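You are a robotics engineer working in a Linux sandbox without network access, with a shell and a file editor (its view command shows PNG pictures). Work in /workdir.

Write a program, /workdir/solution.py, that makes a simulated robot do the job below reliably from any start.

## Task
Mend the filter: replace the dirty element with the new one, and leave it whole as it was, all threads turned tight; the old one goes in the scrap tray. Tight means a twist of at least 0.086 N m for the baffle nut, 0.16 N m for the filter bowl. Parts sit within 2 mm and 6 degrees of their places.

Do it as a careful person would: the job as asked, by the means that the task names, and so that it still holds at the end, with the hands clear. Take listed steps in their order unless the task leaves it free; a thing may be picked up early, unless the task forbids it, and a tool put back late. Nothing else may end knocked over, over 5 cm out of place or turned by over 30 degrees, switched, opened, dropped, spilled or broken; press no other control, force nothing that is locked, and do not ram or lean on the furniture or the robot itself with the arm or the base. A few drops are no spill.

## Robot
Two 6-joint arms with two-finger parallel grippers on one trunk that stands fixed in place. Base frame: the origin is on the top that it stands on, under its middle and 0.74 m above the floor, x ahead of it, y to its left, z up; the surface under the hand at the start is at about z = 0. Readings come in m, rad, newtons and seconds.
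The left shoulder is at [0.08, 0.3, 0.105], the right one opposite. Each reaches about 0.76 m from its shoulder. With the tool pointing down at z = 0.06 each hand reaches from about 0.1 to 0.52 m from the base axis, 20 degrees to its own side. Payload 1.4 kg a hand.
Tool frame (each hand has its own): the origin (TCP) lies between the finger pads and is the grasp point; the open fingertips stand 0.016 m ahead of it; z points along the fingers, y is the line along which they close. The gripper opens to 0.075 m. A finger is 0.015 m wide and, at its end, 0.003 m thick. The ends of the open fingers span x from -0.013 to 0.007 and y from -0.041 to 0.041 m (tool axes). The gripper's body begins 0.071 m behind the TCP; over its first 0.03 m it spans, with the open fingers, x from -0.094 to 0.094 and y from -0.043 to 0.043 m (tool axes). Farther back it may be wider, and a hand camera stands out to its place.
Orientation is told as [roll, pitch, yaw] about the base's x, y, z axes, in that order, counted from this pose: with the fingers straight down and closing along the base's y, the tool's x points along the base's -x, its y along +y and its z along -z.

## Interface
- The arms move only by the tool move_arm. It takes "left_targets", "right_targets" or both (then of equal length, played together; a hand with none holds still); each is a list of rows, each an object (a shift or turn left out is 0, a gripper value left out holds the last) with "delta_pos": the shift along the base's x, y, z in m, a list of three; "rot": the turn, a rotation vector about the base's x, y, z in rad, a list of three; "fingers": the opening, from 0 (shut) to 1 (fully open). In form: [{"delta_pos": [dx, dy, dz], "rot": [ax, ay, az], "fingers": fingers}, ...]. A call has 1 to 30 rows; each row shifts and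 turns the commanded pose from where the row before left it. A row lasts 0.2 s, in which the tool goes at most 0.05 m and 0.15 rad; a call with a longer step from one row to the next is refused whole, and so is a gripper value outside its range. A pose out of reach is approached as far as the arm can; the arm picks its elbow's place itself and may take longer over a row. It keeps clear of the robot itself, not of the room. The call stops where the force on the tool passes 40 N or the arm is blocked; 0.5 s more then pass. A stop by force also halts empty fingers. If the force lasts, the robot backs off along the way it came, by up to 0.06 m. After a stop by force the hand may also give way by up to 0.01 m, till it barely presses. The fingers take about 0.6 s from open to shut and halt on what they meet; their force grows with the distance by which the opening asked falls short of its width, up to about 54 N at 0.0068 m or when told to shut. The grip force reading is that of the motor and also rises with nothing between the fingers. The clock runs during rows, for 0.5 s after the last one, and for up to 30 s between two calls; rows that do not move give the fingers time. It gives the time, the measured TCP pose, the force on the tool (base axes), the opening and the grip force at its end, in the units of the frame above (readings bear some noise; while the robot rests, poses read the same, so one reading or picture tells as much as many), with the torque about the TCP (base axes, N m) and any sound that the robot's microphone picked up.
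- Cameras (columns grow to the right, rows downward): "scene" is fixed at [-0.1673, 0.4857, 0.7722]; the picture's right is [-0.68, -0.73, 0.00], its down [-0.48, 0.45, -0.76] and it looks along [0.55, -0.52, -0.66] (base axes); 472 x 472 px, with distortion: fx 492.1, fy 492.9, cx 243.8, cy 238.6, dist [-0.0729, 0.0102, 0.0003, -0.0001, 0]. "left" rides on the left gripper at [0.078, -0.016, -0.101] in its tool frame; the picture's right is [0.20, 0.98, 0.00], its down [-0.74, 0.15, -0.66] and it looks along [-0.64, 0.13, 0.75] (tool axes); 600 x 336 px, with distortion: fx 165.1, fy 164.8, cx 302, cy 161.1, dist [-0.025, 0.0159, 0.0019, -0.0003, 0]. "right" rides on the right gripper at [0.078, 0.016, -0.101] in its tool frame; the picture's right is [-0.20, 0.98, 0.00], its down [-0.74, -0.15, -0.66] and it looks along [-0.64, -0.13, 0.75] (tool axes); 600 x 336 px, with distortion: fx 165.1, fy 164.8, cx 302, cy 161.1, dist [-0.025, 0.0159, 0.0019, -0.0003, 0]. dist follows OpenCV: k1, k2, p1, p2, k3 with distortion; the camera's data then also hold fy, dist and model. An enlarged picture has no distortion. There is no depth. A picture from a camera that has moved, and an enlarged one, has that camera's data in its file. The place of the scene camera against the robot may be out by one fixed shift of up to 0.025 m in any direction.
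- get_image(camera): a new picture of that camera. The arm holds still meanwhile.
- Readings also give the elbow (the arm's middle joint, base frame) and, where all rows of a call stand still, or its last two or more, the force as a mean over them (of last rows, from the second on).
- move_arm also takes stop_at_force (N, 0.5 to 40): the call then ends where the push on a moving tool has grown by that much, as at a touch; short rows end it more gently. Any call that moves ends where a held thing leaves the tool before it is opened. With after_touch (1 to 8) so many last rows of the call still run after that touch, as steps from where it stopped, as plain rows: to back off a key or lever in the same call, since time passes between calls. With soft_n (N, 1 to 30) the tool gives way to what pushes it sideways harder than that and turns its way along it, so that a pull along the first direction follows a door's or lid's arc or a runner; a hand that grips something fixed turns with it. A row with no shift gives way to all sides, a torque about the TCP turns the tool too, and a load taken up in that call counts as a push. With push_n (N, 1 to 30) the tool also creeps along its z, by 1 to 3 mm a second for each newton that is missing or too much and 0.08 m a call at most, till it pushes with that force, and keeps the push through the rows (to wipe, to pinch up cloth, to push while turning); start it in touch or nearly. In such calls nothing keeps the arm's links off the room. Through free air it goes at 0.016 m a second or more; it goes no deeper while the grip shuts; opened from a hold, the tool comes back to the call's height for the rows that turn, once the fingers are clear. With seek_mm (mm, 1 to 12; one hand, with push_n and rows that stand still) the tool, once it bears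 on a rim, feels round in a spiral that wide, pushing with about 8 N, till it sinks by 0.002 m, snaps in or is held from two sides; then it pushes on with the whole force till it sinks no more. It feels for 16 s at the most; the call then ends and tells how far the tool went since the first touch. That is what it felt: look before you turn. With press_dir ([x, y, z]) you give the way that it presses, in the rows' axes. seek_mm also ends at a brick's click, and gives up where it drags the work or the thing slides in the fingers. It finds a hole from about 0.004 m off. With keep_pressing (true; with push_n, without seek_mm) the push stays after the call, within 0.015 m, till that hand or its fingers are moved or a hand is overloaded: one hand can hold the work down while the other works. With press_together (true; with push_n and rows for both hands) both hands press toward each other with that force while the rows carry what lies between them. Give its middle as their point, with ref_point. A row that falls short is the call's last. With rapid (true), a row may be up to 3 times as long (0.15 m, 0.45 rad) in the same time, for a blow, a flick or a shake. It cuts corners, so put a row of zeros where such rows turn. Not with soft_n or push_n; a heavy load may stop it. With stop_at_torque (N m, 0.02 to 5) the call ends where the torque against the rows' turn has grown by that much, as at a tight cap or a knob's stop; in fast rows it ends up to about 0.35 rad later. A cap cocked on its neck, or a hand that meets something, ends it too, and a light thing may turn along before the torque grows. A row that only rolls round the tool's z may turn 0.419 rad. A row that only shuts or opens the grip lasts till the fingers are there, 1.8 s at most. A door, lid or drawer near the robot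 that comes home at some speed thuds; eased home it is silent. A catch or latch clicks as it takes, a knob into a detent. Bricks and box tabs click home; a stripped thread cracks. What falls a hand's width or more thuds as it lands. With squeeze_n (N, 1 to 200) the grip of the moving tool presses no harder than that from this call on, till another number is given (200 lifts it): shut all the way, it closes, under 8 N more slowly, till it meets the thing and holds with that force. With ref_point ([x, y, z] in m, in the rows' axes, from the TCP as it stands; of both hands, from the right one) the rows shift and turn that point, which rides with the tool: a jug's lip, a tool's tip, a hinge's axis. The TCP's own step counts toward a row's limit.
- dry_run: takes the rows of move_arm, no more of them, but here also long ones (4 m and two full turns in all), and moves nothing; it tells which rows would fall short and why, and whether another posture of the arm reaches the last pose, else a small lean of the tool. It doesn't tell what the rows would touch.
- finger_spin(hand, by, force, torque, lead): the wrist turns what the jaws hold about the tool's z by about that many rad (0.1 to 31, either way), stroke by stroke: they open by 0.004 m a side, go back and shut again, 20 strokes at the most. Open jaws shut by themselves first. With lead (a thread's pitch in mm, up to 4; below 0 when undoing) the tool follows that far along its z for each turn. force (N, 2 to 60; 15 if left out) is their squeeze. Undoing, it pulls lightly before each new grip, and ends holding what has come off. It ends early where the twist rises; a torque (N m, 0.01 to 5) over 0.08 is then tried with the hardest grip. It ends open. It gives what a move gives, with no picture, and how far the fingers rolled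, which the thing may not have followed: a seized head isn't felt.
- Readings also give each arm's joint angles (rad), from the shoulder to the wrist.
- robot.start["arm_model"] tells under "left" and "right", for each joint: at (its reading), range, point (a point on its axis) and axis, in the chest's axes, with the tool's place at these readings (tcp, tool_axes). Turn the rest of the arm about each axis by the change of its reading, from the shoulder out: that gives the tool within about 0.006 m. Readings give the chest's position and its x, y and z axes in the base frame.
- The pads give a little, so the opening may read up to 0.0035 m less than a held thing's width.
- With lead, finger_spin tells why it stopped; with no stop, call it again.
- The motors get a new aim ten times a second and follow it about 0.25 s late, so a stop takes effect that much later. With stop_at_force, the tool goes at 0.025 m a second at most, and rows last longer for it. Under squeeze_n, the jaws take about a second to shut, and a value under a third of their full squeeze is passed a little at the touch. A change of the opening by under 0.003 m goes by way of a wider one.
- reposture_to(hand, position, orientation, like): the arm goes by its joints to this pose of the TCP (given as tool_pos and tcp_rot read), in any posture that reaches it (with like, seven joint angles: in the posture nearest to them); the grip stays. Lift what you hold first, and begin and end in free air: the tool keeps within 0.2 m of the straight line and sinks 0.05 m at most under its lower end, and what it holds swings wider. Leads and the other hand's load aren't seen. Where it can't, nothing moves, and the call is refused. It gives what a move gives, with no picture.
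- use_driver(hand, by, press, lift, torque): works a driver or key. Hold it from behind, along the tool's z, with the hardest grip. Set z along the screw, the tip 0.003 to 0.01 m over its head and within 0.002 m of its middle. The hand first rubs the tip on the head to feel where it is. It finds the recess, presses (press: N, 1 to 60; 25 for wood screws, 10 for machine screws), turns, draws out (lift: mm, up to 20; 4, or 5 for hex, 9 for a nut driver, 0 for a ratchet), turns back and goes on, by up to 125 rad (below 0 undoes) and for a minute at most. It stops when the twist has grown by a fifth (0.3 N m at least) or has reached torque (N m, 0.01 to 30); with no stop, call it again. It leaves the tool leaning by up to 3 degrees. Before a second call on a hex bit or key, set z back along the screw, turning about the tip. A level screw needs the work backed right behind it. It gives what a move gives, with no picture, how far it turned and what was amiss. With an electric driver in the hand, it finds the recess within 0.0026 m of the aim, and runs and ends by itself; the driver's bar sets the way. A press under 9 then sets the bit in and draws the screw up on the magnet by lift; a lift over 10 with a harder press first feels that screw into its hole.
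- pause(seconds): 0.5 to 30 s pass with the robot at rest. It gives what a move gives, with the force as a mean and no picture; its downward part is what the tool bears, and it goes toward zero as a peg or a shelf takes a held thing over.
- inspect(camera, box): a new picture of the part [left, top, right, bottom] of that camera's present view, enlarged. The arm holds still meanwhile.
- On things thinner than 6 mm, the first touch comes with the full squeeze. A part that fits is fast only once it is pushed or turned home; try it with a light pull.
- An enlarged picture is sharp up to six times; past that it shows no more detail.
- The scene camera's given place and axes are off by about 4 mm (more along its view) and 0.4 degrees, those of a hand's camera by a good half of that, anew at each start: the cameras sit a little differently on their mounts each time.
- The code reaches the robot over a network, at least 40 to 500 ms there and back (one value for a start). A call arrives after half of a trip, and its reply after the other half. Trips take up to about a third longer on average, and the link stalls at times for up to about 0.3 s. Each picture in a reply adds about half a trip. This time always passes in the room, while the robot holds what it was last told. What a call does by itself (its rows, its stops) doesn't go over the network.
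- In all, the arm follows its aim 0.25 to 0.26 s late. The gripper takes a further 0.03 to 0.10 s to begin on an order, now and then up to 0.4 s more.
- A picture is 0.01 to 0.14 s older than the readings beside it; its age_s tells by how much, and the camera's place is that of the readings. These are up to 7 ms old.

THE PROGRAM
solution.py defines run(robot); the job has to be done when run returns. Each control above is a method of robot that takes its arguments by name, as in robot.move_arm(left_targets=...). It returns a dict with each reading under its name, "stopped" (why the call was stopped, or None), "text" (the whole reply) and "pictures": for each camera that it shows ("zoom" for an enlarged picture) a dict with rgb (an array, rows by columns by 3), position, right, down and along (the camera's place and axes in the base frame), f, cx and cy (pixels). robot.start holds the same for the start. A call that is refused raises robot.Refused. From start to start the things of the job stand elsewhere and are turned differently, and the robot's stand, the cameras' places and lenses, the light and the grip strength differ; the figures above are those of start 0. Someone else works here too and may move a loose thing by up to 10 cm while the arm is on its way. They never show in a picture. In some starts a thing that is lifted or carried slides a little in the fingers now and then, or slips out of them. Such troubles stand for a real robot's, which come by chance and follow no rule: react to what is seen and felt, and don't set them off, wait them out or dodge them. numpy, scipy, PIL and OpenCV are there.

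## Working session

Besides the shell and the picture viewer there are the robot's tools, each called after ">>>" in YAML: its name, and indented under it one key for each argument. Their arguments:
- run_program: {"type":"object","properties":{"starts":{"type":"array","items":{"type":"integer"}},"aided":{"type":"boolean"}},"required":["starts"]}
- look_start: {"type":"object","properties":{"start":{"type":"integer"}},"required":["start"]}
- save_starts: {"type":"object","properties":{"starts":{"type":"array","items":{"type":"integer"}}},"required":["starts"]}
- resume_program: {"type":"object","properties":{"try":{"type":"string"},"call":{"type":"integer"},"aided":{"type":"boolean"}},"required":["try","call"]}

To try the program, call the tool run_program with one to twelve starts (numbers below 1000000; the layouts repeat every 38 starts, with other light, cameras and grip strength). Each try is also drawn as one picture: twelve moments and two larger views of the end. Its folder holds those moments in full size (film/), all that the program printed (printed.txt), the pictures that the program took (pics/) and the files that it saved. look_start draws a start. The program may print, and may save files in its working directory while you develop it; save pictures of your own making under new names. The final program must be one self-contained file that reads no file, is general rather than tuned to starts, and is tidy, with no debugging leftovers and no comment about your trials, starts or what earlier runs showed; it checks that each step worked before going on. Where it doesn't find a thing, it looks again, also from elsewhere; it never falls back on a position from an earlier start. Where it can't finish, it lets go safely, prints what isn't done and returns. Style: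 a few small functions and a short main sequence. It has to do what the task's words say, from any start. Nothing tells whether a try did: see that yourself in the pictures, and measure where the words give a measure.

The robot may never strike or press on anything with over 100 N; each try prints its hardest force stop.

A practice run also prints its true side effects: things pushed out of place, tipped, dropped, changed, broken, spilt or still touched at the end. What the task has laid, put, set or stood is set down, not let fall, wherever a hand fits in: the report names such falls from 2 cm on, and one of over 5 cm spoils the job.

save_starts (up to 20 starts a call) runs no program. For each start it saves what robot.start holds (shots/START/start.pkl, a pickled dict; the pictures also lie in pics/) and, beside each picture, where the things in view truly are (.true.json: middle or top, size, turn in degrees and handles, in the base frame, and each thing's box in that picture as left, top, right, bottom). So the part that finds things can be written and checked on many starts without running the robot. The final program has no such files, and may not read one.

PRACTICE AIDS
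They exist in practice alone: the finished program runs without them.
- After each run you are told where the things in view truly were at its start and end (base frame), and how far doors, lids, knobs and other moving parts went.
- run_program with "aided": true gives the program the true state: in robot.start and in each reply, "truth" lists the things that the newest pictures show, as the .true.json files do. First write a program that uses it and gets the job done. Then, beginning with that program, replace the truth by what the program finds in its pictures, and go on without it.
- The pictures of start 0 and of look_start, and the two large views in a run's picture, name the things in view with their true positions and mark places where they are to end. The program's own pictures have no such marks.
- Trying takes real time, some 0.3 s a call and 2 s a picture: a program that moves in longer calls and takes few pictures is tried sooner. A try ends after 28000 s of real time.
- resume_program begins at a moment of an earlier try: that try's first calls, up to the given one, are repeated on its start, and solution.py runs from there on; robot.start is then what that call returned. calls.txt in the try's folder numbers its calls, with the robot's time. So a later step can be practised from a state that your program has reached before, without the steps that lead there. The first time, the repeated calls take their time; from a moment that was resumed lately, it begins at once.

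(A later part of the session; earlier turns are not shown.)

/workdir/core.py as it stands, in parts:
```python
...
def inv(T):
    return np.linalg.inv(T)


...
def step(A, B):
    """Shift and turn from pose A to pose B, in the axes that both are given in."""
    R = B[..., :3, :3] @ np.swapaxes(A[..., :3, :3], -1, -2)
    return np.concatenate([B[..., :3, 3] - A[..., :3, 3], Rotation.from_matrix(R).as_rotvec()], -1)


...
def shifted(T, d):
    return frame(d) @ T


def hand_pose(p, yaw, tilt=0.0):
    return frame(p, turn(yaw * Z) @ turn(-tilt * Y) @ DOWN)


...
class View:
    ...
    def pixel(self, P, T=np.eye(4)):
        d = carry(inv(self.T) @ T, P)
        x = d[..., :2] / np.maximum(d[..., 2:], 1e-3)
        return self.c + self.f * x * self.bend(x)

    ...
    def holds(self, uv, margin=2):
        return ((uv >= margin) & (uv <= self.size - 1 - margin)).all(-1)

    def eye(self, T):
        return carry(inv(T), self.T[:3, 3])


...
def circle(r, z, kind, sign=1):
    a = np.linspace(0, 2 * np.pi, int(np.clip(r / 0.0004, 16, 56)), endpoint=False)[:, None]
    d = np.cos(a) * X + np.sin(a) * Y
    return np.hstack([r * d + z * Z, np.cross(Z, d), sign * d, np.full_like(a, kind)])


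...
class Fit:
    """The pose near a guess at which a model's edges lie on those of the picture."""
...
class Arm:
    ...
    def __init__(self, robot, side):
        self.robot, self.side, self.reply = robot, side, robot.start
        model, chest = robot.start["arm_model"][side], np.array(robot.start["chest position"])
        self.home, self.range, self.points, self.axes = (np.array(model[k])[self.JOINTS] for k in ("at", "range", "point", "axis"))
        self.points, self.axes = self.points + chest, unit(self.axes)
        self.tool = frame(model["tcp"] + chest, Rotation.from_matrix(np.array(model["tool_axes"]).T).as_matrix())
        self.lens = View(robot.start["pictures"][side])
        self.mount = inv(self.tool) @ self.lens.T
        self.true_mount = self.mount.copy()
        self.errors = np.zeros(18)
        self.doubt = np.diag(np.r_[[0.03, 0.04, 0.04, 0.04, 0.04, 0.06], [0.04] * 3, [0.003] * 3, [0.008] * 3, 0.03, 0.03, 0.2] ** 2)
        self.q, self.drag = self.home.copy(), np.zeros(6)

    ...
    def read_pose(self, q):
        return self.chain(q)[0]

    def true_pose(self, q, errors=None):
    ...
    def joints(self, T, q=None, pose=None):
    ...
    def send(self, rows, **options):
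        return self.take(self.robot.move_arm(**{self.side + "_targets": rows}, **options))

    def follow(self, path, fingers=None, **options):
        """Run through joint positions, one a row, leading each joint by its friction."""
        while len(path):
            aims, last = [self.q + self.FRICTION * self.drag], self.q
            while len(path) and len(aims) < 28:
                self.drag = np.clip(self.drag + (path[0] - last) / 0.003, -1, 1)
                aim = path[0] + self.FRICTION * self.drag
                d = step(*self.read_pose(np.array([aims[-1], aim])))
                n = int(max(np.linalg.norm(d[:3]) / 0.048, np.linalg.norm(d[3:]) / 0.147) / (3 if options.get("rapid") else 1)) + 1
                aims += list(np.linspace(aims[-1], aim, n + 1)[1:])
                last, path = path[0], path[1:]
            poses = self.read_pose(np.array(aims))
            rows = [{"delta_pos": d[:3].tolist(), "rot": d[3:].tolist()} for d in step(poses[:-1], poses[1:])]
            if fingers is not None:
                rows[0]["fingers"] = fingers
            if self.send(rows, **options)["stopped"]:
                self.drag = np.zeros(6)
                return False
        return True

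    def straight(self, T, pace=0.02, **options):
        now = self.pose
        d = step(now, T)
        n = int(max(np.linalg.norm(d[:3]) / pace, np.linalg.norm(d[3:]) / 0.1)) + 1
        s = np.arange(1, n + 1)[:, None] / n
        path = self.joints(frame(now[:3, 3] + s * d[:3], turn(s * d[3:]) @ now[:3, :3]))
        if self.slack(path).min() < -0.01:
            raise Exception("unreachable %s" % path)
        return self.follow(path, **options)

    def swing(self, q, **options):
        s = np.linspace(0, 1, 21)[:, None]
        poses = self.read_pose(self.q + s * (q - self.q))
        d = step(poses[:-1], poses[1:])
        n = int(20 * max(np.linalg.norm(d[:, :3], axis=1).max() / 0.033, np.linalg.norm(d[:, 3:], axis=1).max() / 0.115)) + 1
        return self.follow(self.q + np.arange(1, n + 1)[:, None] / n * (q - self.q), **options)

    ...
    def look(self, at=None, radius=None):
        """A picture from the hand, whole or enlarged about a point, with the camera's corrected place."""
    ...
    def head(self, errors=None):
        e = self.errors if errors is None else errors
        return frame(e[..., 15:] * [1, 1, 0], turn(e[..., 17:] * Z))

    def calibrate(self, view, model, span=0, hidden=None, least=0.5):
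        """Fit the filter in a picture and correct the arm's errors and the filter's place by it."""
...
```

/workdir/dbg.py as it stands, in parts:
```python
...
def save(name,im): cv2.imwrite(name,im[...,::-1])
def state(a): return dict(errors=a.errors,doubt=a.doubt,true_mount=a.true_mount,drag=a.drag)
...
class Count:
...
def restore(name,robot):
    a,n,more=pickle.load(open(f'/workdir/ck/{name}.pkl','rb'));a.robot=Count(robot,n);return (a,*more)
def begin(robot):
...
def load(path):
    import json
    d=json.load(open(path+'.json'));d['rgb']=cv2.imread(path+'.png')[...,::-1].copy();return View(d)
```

```bash
cd /workdir; cut -c1-210 runs/014_start31/printed.txt | head -130 | sed 's/np.float64//g'
```

```text
nut [(0.81, [-5.2, -0.1, 0.5], [-0.1, 0.1])]
put t 375.1 p [-76.1 -34.8  37.6] z [0.9 0.7] yaw 6.1 F [-8.9, -4.2, 30.3] M [1.3, -2.95, 0.13] gap 0.019 17.8 
foot [ 0.24027937 -0.30844151  0.01454682]
stands [(0.32, [-4.2, -4.0, -0.8], [-0.0, 0.0])]
('baffle nut', [0.241, -0.318, 0.009], -93.0, 0)
find [(0.81, [-0.6, 0.9, 0.2], [0.0, -0.1])]
gripped t 392.5 p [-0.5  1.2 76.7] z [0.3 0.1] yaw 5.3 F [-2.6, -0.7, 0.0] M [0.02, 0.0, 0.04] gap 0.0234 12.7 
held [(0.73, [0.4, 0.0, -0.6], [-0.1, -0.4])]
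old up t 395.4 p [ -0.8   0.9 124.8] z [0.  0.1] yaw 5.4 F [-0.5, 0.3, -2.1] M [0.02, -0.02, 0.0] gap 0.0234 12.0 
put t 401.5 p [ -37.1 -115.6   26.2] z [0.  0.2] yaw -23.1 F [1.4, 1.5, 5.7] M [-0.08, -0.05, -0.02] gap 0.0234 12.4 
foot [ 0.2842097  -0.38921367  0.00318724]
stands [(0.86, [-1.0, -0.2, 1.0], [-0.3, -0.3])]
('dirty element', [0.281, -0.389, 0.018], -118.0, 0)
find [(0.83, [-1.6, 0.0, 0.4], [0.2, -0.1])]
gripped t 420.8 p [-78.1  42.6  18.9] z [-0.4  0.2] yaw 23.2 F [0.2, 0.2, 1.1] M [-0.04, 0.04, -0.01] gap 0.0232 11.6 
held [(0.74, [0.7, 1.2, -1.0], [-0.1, -0.8])]
   moved [-0.97 -0.16 99.43] F [-5.0, -1.1, -2.9]
align [(0.68, [-2.3, -0.3, -0.1], [-0.1, 0.3]), (0.71, [-0.2, -0.1, 0.2], [-0.0, 0.0])]
   err [ 0.46 -0.04 99.86] tilt [-0.3  0. ] ('new element', [0.317, -0.275, 0.115], -25.0, 1)
   moved [ 1.53  0.03 95.74] F [-0.7, -2.1, 2.1]
   moved [ 0.    0.46 95.23] F [4.6, -0.3, 0.4]
   moved [-0.25  0.25 96.25] F [3.5, -0.7, 1.5]
   moved [ 0.04 -0.61 95.93] F [0.9, -0.2, 1.2]
align [(0.72, [1.1, 0.2, 0.4], [-0.1, -0.0]), (0.73, [-0.1, 0.0, 0.2], [0.1, 0.0])]
   err [-0.9   2.23 95.75] tilt [ 0.1 -0. ] ('new element', [0.316, -0.273, 0.111], -25.0, 1)
   moved [-0.56 -0.39 95.86] F [-1.1, 0.5, -1.8]
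   moved [ 1.73  1.16 97.16] F [-5.3, -1.2, -3.5]
   moved [ 0.46 -0.15 88.42] F [4.8, 1.3, 9.0]
PROBE new element 3 [ 0.46  2.85 88.42]
align [(0.72, [-0.1, -0.0, -0.4], [-0.0, 0.1]), (0.71, [0.1, -0.0, -0.2], [-0.1, 0.1])]
   err [ 0.59  2.81 88.51] tilt [-0.5  0. ] ('new element', [0.317, -0.272, 0.104], -25.0, 0)
   moved [-3.58  0.09 90.48] F [-5.8, 1.5, -2.8]
   moved [ 1.21  0.1  95.56] F [-2.4, 0.4, -3.4]
   moved [ 1.08 -0.41 95.55] F [-1.9, 0.1, -1.4]
   moved [-0.16  0.6  96.54] F [3.1, -0.5, -0.2]
align [(0.69, [-1.1, 1.0, 0.6], [-0.0, 0.2]), (0.69, [-0.1, 0.0, 0.3], [0.1, -0.1])]
   err [ 0.52  1.8  96.47] tilt [-0.1  0. ] ('new element', [0.318, -0.273, 0.111], -25.0, 1)
   moved [-0.52  0.16 97.2 ] F [4.1, 0.5, 2.5]
   moved [-0.82 -0.17 96.26] F [-1.5, 0.1, -0.5]
   moved [ 0.98 -1.12 82.65] F [-0.5, -1.2, 0.9]
PROBE new element 2 [ 0.98  0.88 82.65]
align [(0.71, [0.5, 0.2, -0.0], [-0.1, -0.0]), (0.75, [-0.0, 0.0, -0.2], [-0.0, 0.1])]
   err [ 0.56  0.65 82.43] tilt [0.1 0.4] ('new element', [0.318, -0.274, 0.098], -25.0, 1)
   moved [ 0.98 -0.72 52.5 ] F [1.1, 0.0, 3.5]
seated t 448.7 p [-1.6 -0.7 71.7] z [-0.7  0.3] yaw 5.5 F [1.1, 0.0, 3.5] M [-0.04, 0.01, -0.03] gap 0.0232 11.2 
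('new element', [0.318, -0.274, 0.068], -25.0, 0)
find [(0.43, [0.1, -3.9, -0.6], [0.0, 0.0])]
gripped t 464.7 p [-86.6 -23.4  33.5] z [-0.7  6.1] yaw 10.0 F [0.4, 9.4, 0.8] M [-0.8, 0.16, 0.94] gap 0.0186 12.7 
held [(0.06, [1.1, 0.1, 0.1], [-0.0, 0.1])]
   moved [-1.21  1.12 97.87] F [-2.3, -0.6, -0.2]
align [(0.69, [1.9, -2.3, 0.1], [-0.1, 0.2]), (0.13, [1.5, 0.0, 0.8], [-0.0, 0.0])]
   err [-1.04 -1.58 96.62] tilt [-0.5 -0. ] ('baffle nut', [0.294, -0.279, 0.093], 9.0, 9)
   moved [ 0.15 -1.17 95.17] F [-1.6, -1.8, -1.0]
   moved [ 1.54  1.19 97.87] F [3.9, -0.4, 1.9]
   moved [-2.56 -0.13 94.42] F [2.0, 0.6, 2.9]
   moved [-0.34 -0.3  95.77] F [-3.2, -0.1, -2.8]
align [(0.67, [-0.3, 0.3, 0.1], [-0.1, 0.3]), (0.07, [0.2, 0.0, 0.2], [-0.0, 0.1])]
   err [-0.32  2.37 95.81] tilt [-0. -0.] ('baffle nut', [0.295, -0.275, 0.093], 10.0, 9)
   moved [ 0.7   0.32 96.57] F [-3.1, -1.1, -2.3]
   moved [ 0.79  0.92 96.42] F [1.3, -0.1, 1.1]
   moved [-0.28 -1.24 92.29] F [-0.3, 0.5, 8.1]
PROBE baffle nut 3 [-0.28  1.76 92.29]
align [(0.71, [1.5, 0.7, 0.5], [-0.1, -0.0]), (0.12, [1.5, -0.1, 1.2], [-0.0, 0.2])]
   err [-1.46  1.13 91.74] tilt [0.  0.3] ('baffle nut', [0.294, -0.276, 0.091], 10.0, 6)
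   moved [-2.11 -1.17 92.08] F [-1.0, 1.2, 1.9]
   moved [-0.92  0.45 92.28] F [-0.6, 0.7, -0.4]
   moved [ 1.81  1.24 96.37] F [1.2, -0.3, -1.8]
   moved [ 2.29  0.24 97.11] F [4.1, 1.2, 0.6]
align [(0.72, [-0.8, -0.9, -0.3], [0.1, 0.2]), (0.1, [0.4, 0.0, 0.0], [0.0, -0.0])]
   err [ 2.81  3.01 97.55] tilt [-0.8 -0.2] ('baffle nut', [0.299, -0.273, 0.095], 10.0, 6)
   moved [-0.89 -0.39 95.99] F [-3.6, 0.6, -0.5]
   moved [-0.67 -0.91 94.52] F [-4.0, -0.4, -2.6]
   moved [ 0.71  0.66 91.86] F [2.7, 0.1, 9.3]
PROBE baffle nut 2 [ 0.71  2.66 91.86]
align [(0.72, [0.7, 1.8, 0.2], [-0.0, 0.1]), (0.09, [-0.2, -0.1, 0.2], [0.0, -0.0])]
   err [ 0.16  1.13 91.58] tilt [-0.4  0.4] ('baffle nut', [0.296, -0.276, 0.091], 10.0, 4)
   moved [-0.88 -0.82 92.15] F [-4.2, -0.1, -1.7]
   moved [ 0.89  0.84 94.52] F [-0.7, -0.5, -1.6]
   moved [ 0.36  0.36 95.78] F [-0.9, -0.3, -3.6]
   moved [ 0.08  0.19 96.01] F [2.8, 0.3, -0.6]
align [(0.73, [-0.8, -0.7, 0.0], [-0.0, 0.1]), (0.13, [0.0, -0.1, 0.6], [-0.0, 0.0])]
   err [ 0.67  1.71 96.13] tilt [-0.2 -0.1] ('baffle nut', [0.297, -0.274, 0.094], 10.0, 4)
   moved [ 0.74 -0.77 96.28] F [-0.1, 0.6, -0.5]
   moved [-0.31 -0.24 96.22] F [-2.4, 0.2, -2.5]
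   moved [-0.17 -0.62 91.49] F [-0.5, 1.2, 9.2]
PROBE baffle nut 1 [-0.17  0.38 91.49]
align [(0.75, [1.0, -0.6, 0.2], [-0.0, -0.1]), (0.1, [-0.0, -0.1, 0.9], [-0.0, 0.2])]
   err [-0.92  0.89 91.26] tilt [-0.2  0.1] ('baffle nut', [0.295, -0.276, 0.091], 10.0, 4)
   moved [-1.31  0.23 91.82] F [0.0, 2.8, 3.1]
   moved [-0.8   0.26 93.24] F [1.3, 0.4, -1.1]
   moved [ 1.18  0.22 96.29] F [-3.2, -1.3, -3.4]
   moved [ 0.43  0.21 97.09] F [-2.7, 0.3, -2.2]
align [(0.72, [-1.1, -0.3, -0.3], [0.0, 0.2]), (0.15, [0.3, -0.1, 0.4], [0.0, -0.2])]
   err [ 1.16  0.44 97.51] tilt [-0.2 -0.3] ('baffle nut', [0.298, -0.276, 0.096], 10.0, 4)
   moved [-1.88 -0.42 95.41] F [1.8, 0.8, 1.2]
   moved [-0.33 -0.31 95.53] F [-3.0, -1.2, -2.3]
   moved [ 2.48  0.24 91.82] F [0.8, 2.9, 9.8]
PROBE baffle nut 0 [ 2.48  0.24 91.82]
align [(0.72, [1.0, -0.0, 0.2], [0.0, -0.1]), (0.14, [0.1, -0.1, 0.6], [0.0, 0.0])]
   err [ 1.74  0.29 91.58] tilt [-0.4 -0.1] ('baffle nut', [0.298, -0.276, 0.091], 10.0, 3)
nut turned t 521.9 p [ 24.8   1.  111.9] z [6.8 0.6] yaw -103.1 F [3.5, 2.1, 8.6] M [0.07, 0.12, 0.03] gap 0.0188 14.1 
pull t 523.1 p [ 21.9  -3.7 111.8] z [ 5.9 -1. ] yaw -103.2 F [-0.5, 0.8, -0.1] M [0.14, -0.11, 0.03] gap 0.019 14.2 
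('baffle nut', [0.341, -0.283, 0.09], 152.0, 5)
in t 535.7 p [  0.9  -0.3 109.7] z [ 0.2 -0.2] yaw -103.3 F [4.5, 1.0, 2.4] M [-0.02, -0.03, 0.06] gap 0.0 11.5 
('baffle nut', [0.357, -0.411, 0.012], 43.0, 106)
in t 548.9 p [  0.5   1.1 109.8] z [ 0.1 -0.1] yaw -102.8 F [2.4, 0.8, 1.0] M [0.0, -0.01, 0.07] gap 0.0 0.0 
('baffle nut', [0.357, -0.411, 0.012], 43.0, 106)
in t 561.7 p [  1.    0.9 109.7] z [ 0.  -0.3] yaw -104.2 F [4.8, 0.7, 1.8] M [0.01, -0.09, 0.05] gap 0.0 35.3 
('baffle nut', [0.357, -0.411, 0.012], 43.0, 106)
in t 574.2 p [  0.2   1.7 109.1] z [-0.2 -0.5] yaw -104.1 F [2.8, -0.7, -0.6] M [0.06, -0.08, 0.1] gap 0.0 6.5 
('baffle nut', [0.357, -0.411, 0.012], 43.0, 106)
in t 586.6 p [  2.4  -1.  108.3] z [-0.2 -0.2] yaw -103.3 F [4.4, 0.7, 1.4] M [0.02, -0.01, 0.08] gap 0.0 12.1 
('baffle nut', [0.357, -0.411, 0.012], 43.0, 106)
in t 598.9 p [  0.8   2.6 107.8] z [ 0.1 -0.1] yaw -103.4 F [-1.2, -0.5, -1.4] M [0.05, -0.08, 0.09] gap 0.0006 0.0 
('baffle nut', [0.357, -0.411, 0.012], 43.0, 106)
in t 611.2 p [  1.5  -0.8 106.9] z [ 0.2 -0.3] yaw -103.4 F [-0.3, 0.0, 0.5] M [-0.01, -0.08, 0.04] gap 0.0 8.4 
('baffle nut', [0.357, -0.411, 0.012], 43.0, 106)
in t 623.5 p [  0.5   0.9 106.8] z [ 0.  -0.3] yaw -103.0 F [0.5, 0.8, 0.0] M [-0.06, -0.08, 0.07] gap 0.0 6.6 
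('baffle nut', [0.357, -0.411, 0.012], 43.0, 106)
in t 636.8 p [  0.4   0.3 105.3] z [-1.2 -0.5] yaw -101.8 F [2.4, -0.2, 2.7] M [-0.1, -0.04, 0.3] gap 0.0072 42.8 
('baffle nut', [0.357, -0.411, 0.012], 43.0, 106)
in t 649.7 p [  0.2   0.2 105.1] z [-1.  -0.6] yaw -103.5 F [4.9, -0.4, 1.9] M [-0.09, 0.02, 0.08] gap 0.0074 4.9 
('baffle nut', [0.357, -0.411, 0.012], 43.0, 106)
in t 662.2 p [ -0.2   0.5 104.1] z [-0.  -0.6] yaw -103.5 F [3.9, 0.3, 2.1] M [-0.04, -0.07, 0.06] gap 0.0074 2.9 
('baffle nut', [0.357, -0.411, 0.012], 43.0, 106)
squeeze 0 t 673.6 p [  2.1  -2.6 104.2] z [-0.  -0.4] yaw 89.1 F [-6.2, -0.5, -3.2] M [-0.04, -0.01, 0.11] gap 0.0398 0.1 
('baffle nut', [0.357, -0.411, 0.012], 43.0, 106)
squeeze 4 t 679.6 p [ -1.3  -1.6 104.1] z [-0.2 -0.8] yaw 65.2 F [-4.1, -1.1, 0.6] M [0.0, 0.04, 0.37] gap 0.0072 34.9 
('baffle nut', [0.357, -0.411, 0.012], 43.0, 106)
squeeze 6 t 683.4 p [ -1.4  -0.4 103.9] z [ 0.2 -0.4] yaw 37.4 F [-4.5, 0.8, 0.2] M [-0.05, 0.03, 0.31] gap 0.007 34.2 
```

```bash
cd /workdir && ls runs/014_start31/film runs/002_start1/pics runs/004_start2/pics runs/005_start2/pics | tr '\n' ' '; python - <<'EOF'
from PIL import Image
ims=[]
for s,b in ((0,(250,50,400,220)),):
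    ims.append(Image.open(f'shots/{s}/pics/000_scene.png').crop(b))
import pickle,numpy as np,sys
from core import *
out=[]
for s in range(38):
    st=pickle.load(open(f'shots/{s}/start.pkl','rb'));v=View(st['pictures']['scene'])
    for side in ('left','right'):
        p=np.array(st[side+'_tool_pos'])+[0,0,.07];uv=v.pixel(p);d=np.linalg.norm(p-v.T[:3,3])
        if v.holds(uv,70): out.append((d/v.f[0],s,side,uv,v))
out.sort(key=lambda o:o[0])
W=Image.new('RGB',(4*450,2*450))
for i,(d,s,side,uv,v) in enumerate(out[:8]):
    h=0.15/d;print(s,side,v.T[:3,3].round(2))
    W.paste(Image.fromarray(v.rgb).crop((int(uv[0]-h),int(uv[1]-h),int(uv[0]+h),int(uv[1]+h))).resize((450,450),Image.BICUBIC).point(lambda x:255*(x/255)**.6),(i%4*450,i//4*450))
W.save('pics/s.png')
EOF
```

```text
runs/002_start1/pics: 000_left.json 000_left.png 000_right.json 000_right.png 000_scene.json 000_scene.png  runs/004_start2/pics: 000_left.json 000_left.png 000_right.json 000_right.png 000_scene.json 000_scene.png 001_zoom.json 001_zoom.png 002_zoom.json 002_zoom.png 003_zoom.json 003_zoom.png 004_zoom.json 004_zoom.png 005_zoom.json 005_zoom.png 006_zoom.json 006_zoom.png 007_zoom.json 007_zoom.png 008_zoom.json 008_zoom.png 009_zoom.json 009_zoom.png 010_zoom.json 010_zoom.png  runs/005_start2/pics: 000_left.json 000_left.png 000_right.json 000_right.png 000_scene.json 000_scene.png 003_right.json 003_right.png 006_right.json 006_right.png 008_right.json 008_right.png 010_right.json 010_right.png 013_right.json 013_right.png 015_right.json 015_right.png 017_right.json 017_right.png 020_right.json 020_right.png 022_right.json 022_right.png 025_right.json 025_right.png 027_right.json 027_right.png 029_right.json 029_right.png 031_right.json 031_right.png 034_right.json 034_right.png 036_right.json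 036_right.png 038_right.json 038_right.png 039_zoom.json 039_zoom.png  runs/014_start31/film: 00_334s.png 01_353s.png 02_393s.png 03_413s.png 04_436s.png 05_483s.png 06_509s.png 07_566s.png 08_599s.png 09_634s.png 10_703s.png 11_706s.png 32 right [-0.02 -0.55  0.85]
19 left [-0.03  0.15  0.98]
7 left [-0.05  1.1   0.41]
2 right [-0.08  0.05  0.97]
30 right [-0.16 -0.46  0.85]
17 left [0.03 0.09 0.97]
11 right [-0.16 -0.67  0.87]
0 left [-0.17  0.49  0.77]
```

View /workdir/pics/s.png

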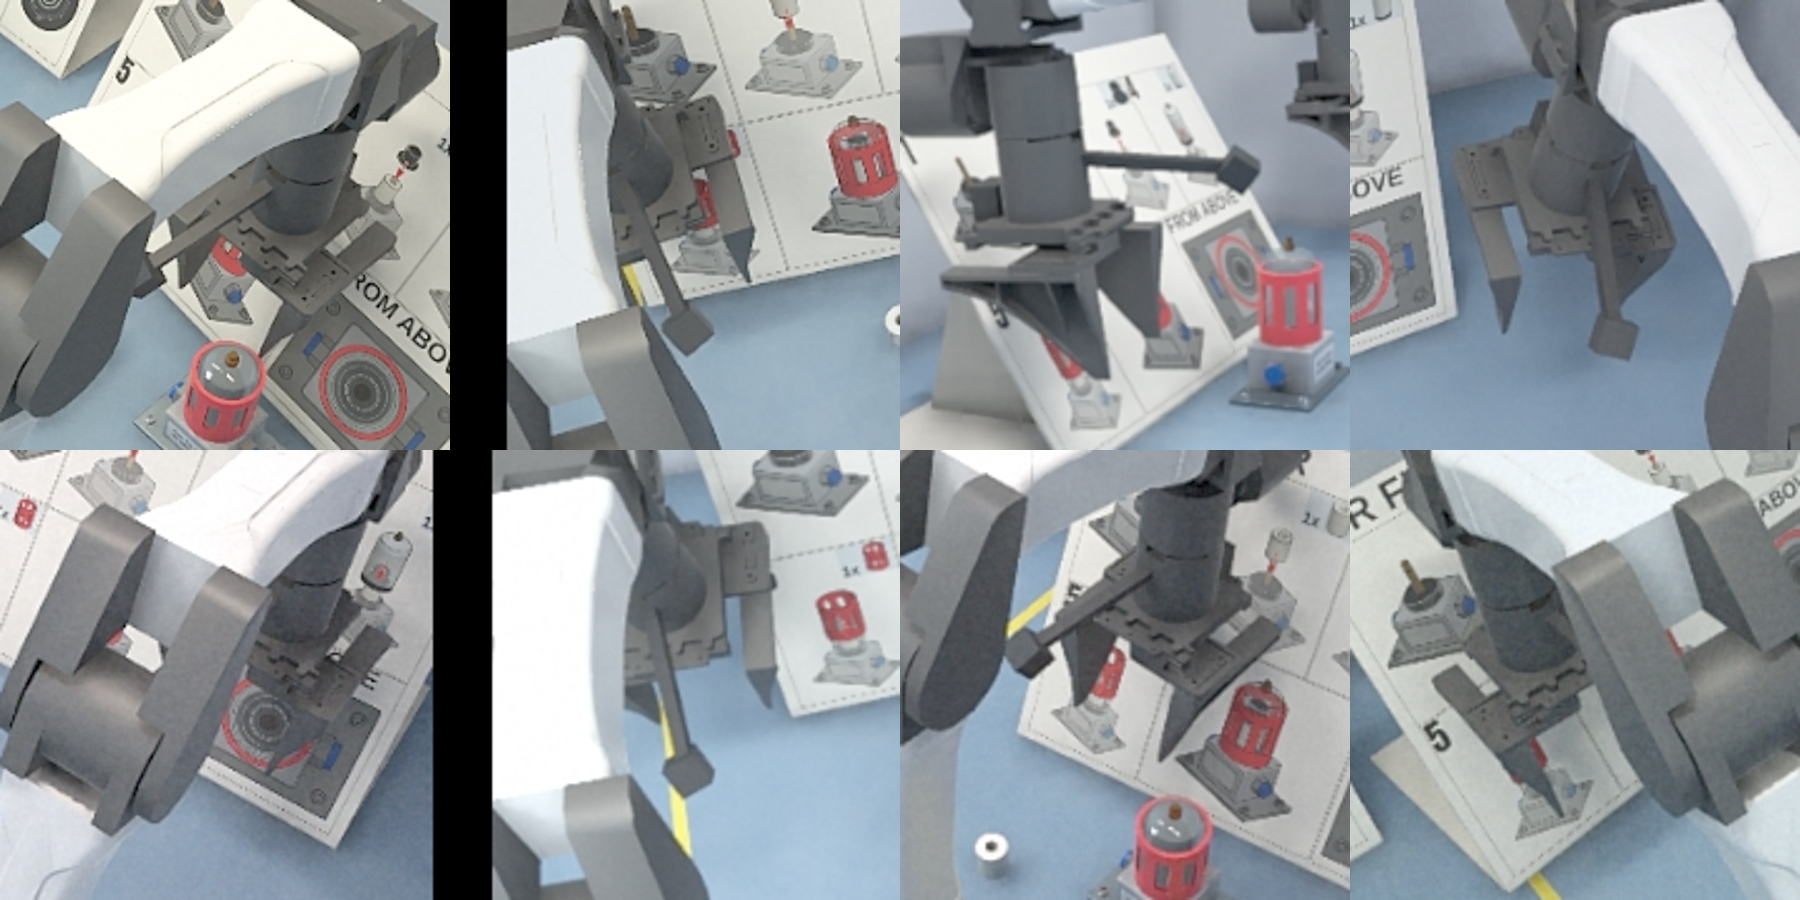

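```bash
cd /workdir && python - <<'EOF'
s=open('core.py').read()
old=s[s.index("    def follow("):s.index("    def straight(")]
new='''    def follow(self, path, fingers=None, bound=False, **options):
        """Run through joint positions, one a row, leading each joint by its friction.

        A move that ends bound, in touch with something, leaves its push standing for the next one to take back.
        """
        last, limit = self.aim - self.FRICTION * self.drag, np.array([0.048, 0.147]) * (3 if options.get("rapid") else 1)
        while len(path):
            aims = [self.aim]
            while len(path) and len(aims) < 28:
                self.drag = np.clip(self.drag + (path[0] - last) / 0.003, -1, 1)
                aim = path[0] + self.FRICTION * self.drag
                d = step(*self.read_pose(np.array([aims[-1], aim])))
                n = int(max(np.linalg.norm(d.reshape(2, 3), axis=1) / limit)) + 1
                aims += list(np.linspace(aims[-1], aim, n + 1)[1:])
                last, path = path[0], path[1:]
            poses = self.read_pose(np.array(aims))
            rows = [{"delta_pos": d[:3].tolist(), "rot": d[3:].tolist()} for d in step(poses[:-1], poses[1:])]
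            if fingers is not None:
                rows[0]["fingers"] = fingers
            if self.send(rows, **options)["stopped"]:
                self.aim, self.drag = self.q, np.zeros(6)
                return False
            self.aim = aims[-1] if bound else self.q + self.FRICTION * self.drag
        return True

'''
s=s.replace(old,new).replace("self.q, self.drag = self.home.copy(), np.zeros(6)","self.q, self.aim, self.drag = self.home, self.home, np.zeros(6)")
open('core.py','w').write(s)
s=open('dbg.py').read()
s=s.replace("a.robot=Count(robot,n);return","a.robot=Count(robot,n);a.aim=getattr(a,'aim',a.q+a.FRICTION*a.drag);return")
open('dbg.py','w').write(s)
EOF
cat > solution.py <<'EOF'
import sys; sys.path.insert(0,'/workdir')
from dbg import *
def run(robot):
    a,az,u=begin(robot);robot=a.robot
    F=a.head()[:3,3];log=[]
    rng=np.random.default_rng(0)
    T0=hand_pose(F+.152*Z,az+1.6,0);a.swing(a.joints(T0));a.calibrate(a.look(F+.05*Z,.07),whole_edges,span=30)
    q0=a.joints(T0);up=np.sign(a.joints(shifted(T0,.005*Z))-q0);up[[0,4,5]]=1;print(up,a.joints(shifted(T0,.005*Z))-q0)
    def shot(tag,q):
        v=a.look(F+.05*Z,.065);f=Fit(v,whole_edges,a.head(),[.002]*3+[.01]*3)
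        true=a.head()@inv(f.T)@a.pose
        log.append(dict(tag=tag,q=a.q,want=q,drag=a.drag,true=true,pose=a.pose,reply={k:v for k,v in a.reply.items() if k.startswith(a.side)}))
        print(tag,'dq',((a.q-q)*1000).round(1),'pos',(step(a.true_pose(q),a.pose)[:3]*1000).round(1),'vis',(step(a.pose,true)*1000).round(1),round(f.score,2))
    for k,sign in enumerate([[1]*6,[1]*6,[1]*6,[1]*6,[-1,1,1,1,1,1],[1,-1,1,1,1,1],[1,1,-1,1,1,1],[1,1,1,-1,1,1],[1,1,1,1,-1,1],[1,1,1,1,1,-1],[1]*6,[1]*6,[1]*6,[1]*6]):
        q=a.joints(shifted(T0,rng.normal(0,.001,3)*(k>10)))
        d=up*sign*.022
        a.follow(np.array([q+d,q+d,q+d*.6,q+d*.25,q]));shot(f'dir{k}',q)
    for k in range(3):
        q=a.joints(shifted(a.pose,-.003*Z));a.follow(np.array([q]));shot('down',q)
    pickle.dump((log,state(a)),open('log.pkl','wb'))
    P=np.array([.27,.36,.17])
    a.straight(shifted(a.pose,.02*Z));a.swing(a.joints(hand_pose(P,0)))
    sc=View(robot.start['pictures']['scene'])
    for i,(yaw,gap) in enumerate([(-.45,.075),(-.45,.02),(1.12,.02),(1.12,.075)]):
        a.swing(a.joints(hand_pose(P,yaw)),fingers=gap/.075)
        c=sc.pixel(P+.06*Z);h=.15/np.linalg.norm(P-sc.T[:3,3])*sc.f[0]
        v=View(robot.inspect(camera='scene',box=[int(x) for x in np.clip(np.r_[c-h,c+h],0,471)])['pictures']['zoom']);pickle.dump((v,a.pose,gap),open(f'hand{i}.pkl','wb'))
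EOF
```

```text
(no output)
```

>>> run_program:
  starts: [7]
  aided: true

```text
start 7: the program ran to its end; ended at 59 s after 58 calls; force stops 0; side effects: none; picture: runs/015_start7/film.png
truly, at the start (base frame, m): new element middle [0.226, 0.036, 0.014], turned 44.0 degrees; baffle nut middle [0.368, 0.075, 0.091], turned -90.0 degrees; filter bowl middle [0.368, 0.075, 0.086], turned -90.0 degrees; bowl guard middle [0.368, 0.075, 0.074], turned -90.0 degrees; dirty element middle [0.368, 0.075, 0.068], turned -90.0 degrees; scrap tray top [0.315, -0.114, 0.004], turned 90.0 degrees; green lens middle [0.328, 0.445, 0.029], turned 90.0 degrees; scrap tray middle [0.315, -0.114, 0.015], turned -90.0 degrees; buzzer middle [0.418, 0.51, 0.014], turned 90.0 degrees; air filter leaflet middle [0.532, 0.081, 0.133], turned -93.0 degrees; red lens middle [0.298, 0.53, 0.029], turned 90.0 degrees; signal tower leaflet middle [0.637, 0.635, 0.133], turned -90.0 degrees
truly, at the end (base frame, m): new element middle [0.226, 0.036, 0.014], turned 44.0 degrees; baffle nut middle [0.368, 0.075, 0.091], turned -90.0 degrees; filter bowl middle [0.368, 0.075, 0.086], turned -90.0 degrees; bowl guard middle [0.368, 0.075, 0.074], turned -90.0 degrees; dirty element middle [0.368, 0.075, 0.068], turned -90.0 degrees; scrap tray top [0.315, -0.114, 0.004], turned 90.0 degrees; green lens middle [0.328, 0.445, 0.029], turned 90.0 degrees; red lens middle [0.298, 0.53, 0.029], turned 90.0 degrees; scrap tray middle [0.315, -0.114, 0.015], turned -90.0 degrees; buzzer middle [0.418, 0.51, 0.014], turned 90.0 degrees; air filter leaflet middle [0.532, 0.081, 0.133], turned -93.0 degrees
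mount 0.848873635996943 [-1.85676065 -0.16289942 -0.84220131]
0 0.69 [ 13.8 -10.2   6.5] [-0.1 -3.5 -2.1]
1 0.69 [ 0.2  2.4 -0.3] [-0.1 -0.  -0. ]
2 0.63 [0.8 1.1 1.4] [ 0.1 -0.1  0. ]
3 0.62 [0.2 2.1 0. ] [ 0.3 -0.2  0.4]
4 0.64 [-1.  -0.1 -0.4] [-0. -0. -0.]
[ 1.  1. -1.  1.  1.  1.] [-0.00000028  0.00449549 -0.02668414  0.02219004 -0.00000006 -0.00000032]
dir0 dq [ 1.  -0.   2.8 -7.3  3.4 -3.1] pos [ 1.  -0.4 -0.8] vis [-0.2  0.6 -0.2  2.1  2.1  2. ] 0.66
dir1 dq [-1.5 -5.4  9.4 -3.9 -0.8  3.8] pos [-0.6  0.8 -0.4] vis [-0.2  0.5 -0.4  2.3  2.4  1.1] 0.69
dir2 dq [  0.5   4.1 -10.4   6.9   1.9  -2.3] pos [ 0.4 -0.1  1. ] vis [-0.2  0.6 -0.3  1.8  3.   0.8] 0.66
dir3 dq [ 2.5  1.3  1.2 -0.8  3.3  2.6] pos [-0.2 -0.3 -0.9] vis [-0.4  0.5 -0.3 -0.2  2.7  1.1] 0.69
dir4 dq [-1.1 -1.4  7.1 -4.2 -4.8  1.4] pos [-0.5 -0.2 -1. ] vis [ 0.8  2.3 -0.1  2.1  1.5  5.5] 0.65
dir5 dq [ -3.1 -10.5  -4.9   3.4  -2.6  -5.1] pos [-0.   0.9  5.1] vis [-0.2  0.7  0.3  1.1 -0.4  1. ] 0.7
dir6 dq [ 0.9 15.5 -8.1  0.8  4.7 -4.7] pos [ 1.8 -0.6 -3.7] vis [-0.2  0.4 -0.4  0.6  1.2  1.5] 0.68
dir7 dq [-1.2 -3.8  6.5 -0.1 -4.6  4.3] pos [-1.2  0.3 -0. ] vis [-0.2  0.4 -0.3  0.8  0.2  2.2] 0.68
dir8 dq [-0.2 -3.4  1.5 -3.6  3.5  0.7] pos [0.7 0.3 0.6] vis [-0.2  0.  -0.1 -1.1  3.7 -0.1] 0.68
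dir9 dq [ 3.3  7.4 -8.4  8.2 -0.   5.8] pos [-0.5 -1.1 -0.5] vis [-0.3  0.6 -0.5  1.1  1.6  0.1] 0.67
dir10 dq [ 2.2 -1.3  2.1 -1.5  6.   0.2] pos [-0.1  0.2 -0.3] vis [-0.1  0.7 -0.4  0.7  3.1  0.8] 0.67
dir11 dq [-7.4 -4.9  9.4 -8.  -8.9 -8.8] pos [ 0.5  1.2 -0.2] vis [-0.3  0.3 -0.5  1.6  1.9  1.9] 0.68
dir12 dq [ 2.7 -2.   0.7  3.8  4.4  0.9] pos [-1.2  0.4  0.3] vis [-0.1  0.4 -0.2  2.   1.9  1.5] 0.69
dir13 dq [-0.4  0.  -6.5  1.6 -1.5 -0.2] pos [ 0.7 -0.5  1.7] vis [-0.2  0.5 -0.3  2.2  2.1  1.6] 0.68
down dq [-0.3  4.3  0.   0.6  0.5 -0.1] pos [ 0.1  0.1 -1.6] vis [-0.3  0.6 -0.5  1.3  1.5  1. ] 0.64
down dq [-0.6 -2.5  4.2 -5.7 -0.5 -0.7] pos [ 0.4 -0.1 -0.1] vis [-0.1  0.5 -0.2  2.2  2.5  1. ] 0.67
down dq [ 0.2  2.2 -6.4  6.2  0.2  0.3] pos [-0.1  0.   0.8] vis [-0.1  0.7 -0.3  1.4  2.1  0.7] 0.68
```

```bash
cd /workdir && cat > /tmp/t.py <<'EOF'
import sys; sys.path.insert(0,'/workdir')
from dbg import *
ims=[]
for i in range(4):
    v,T,gap=pickle.load(open(f'/workdir/runs/015_start7/hand{i}.pkl','rb'))
    print(v.size,v.eye(T).round(2))
    im=cv2.resize((255*(v.rgb/255)**.6).astype(np.uint8),None,fx=2,fy=2,interpolation=cv2.INTER_CUBIC)
    def P(x,y,z): return tuple(np.round(v.pixel(np.array([x,y,z]),T)*2).astype(int).tolist())
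    for s in (1,-1): cv2.circle(im,P(.004,s*gap/2,.016),3,(255,0,0),-1)
    for z in np.arange(-.14,.021,.02):
        for w in np.arange(-.12,.121,.02):
            p=P(w,gap/2*np.sign(v.eye(T)[1]),z) if i<2 else P(0,w,z)
            cv2.circle(im,p,2 if abs(w)>1e-6 and abs(z)>1e-6 else 3,(255,255,0) if abs(w)>1e-6 and abs(z)>1e-6 else (0,255,0),-1)
    ims.append(im)
h=min(i.shape[0] for i in ims);w=min(i.shape[1] for i in ims);ims=[i[100:h-100,:w] for i in ims]
save('/workdir/pics/s.png',np.vstack([np.hstack(ims[:2]),np.hstack(ims[2:])]))
EOF
python /tmp/t.py
```

```text
[472 472] [ 0.6   0.53 -0.24]
[472 472] [ 0.61  0.53 -0.24]
[472 472] [-0.53  0.6  -0.24]
[472 472] [-0.52  0.61 -0.24]
```

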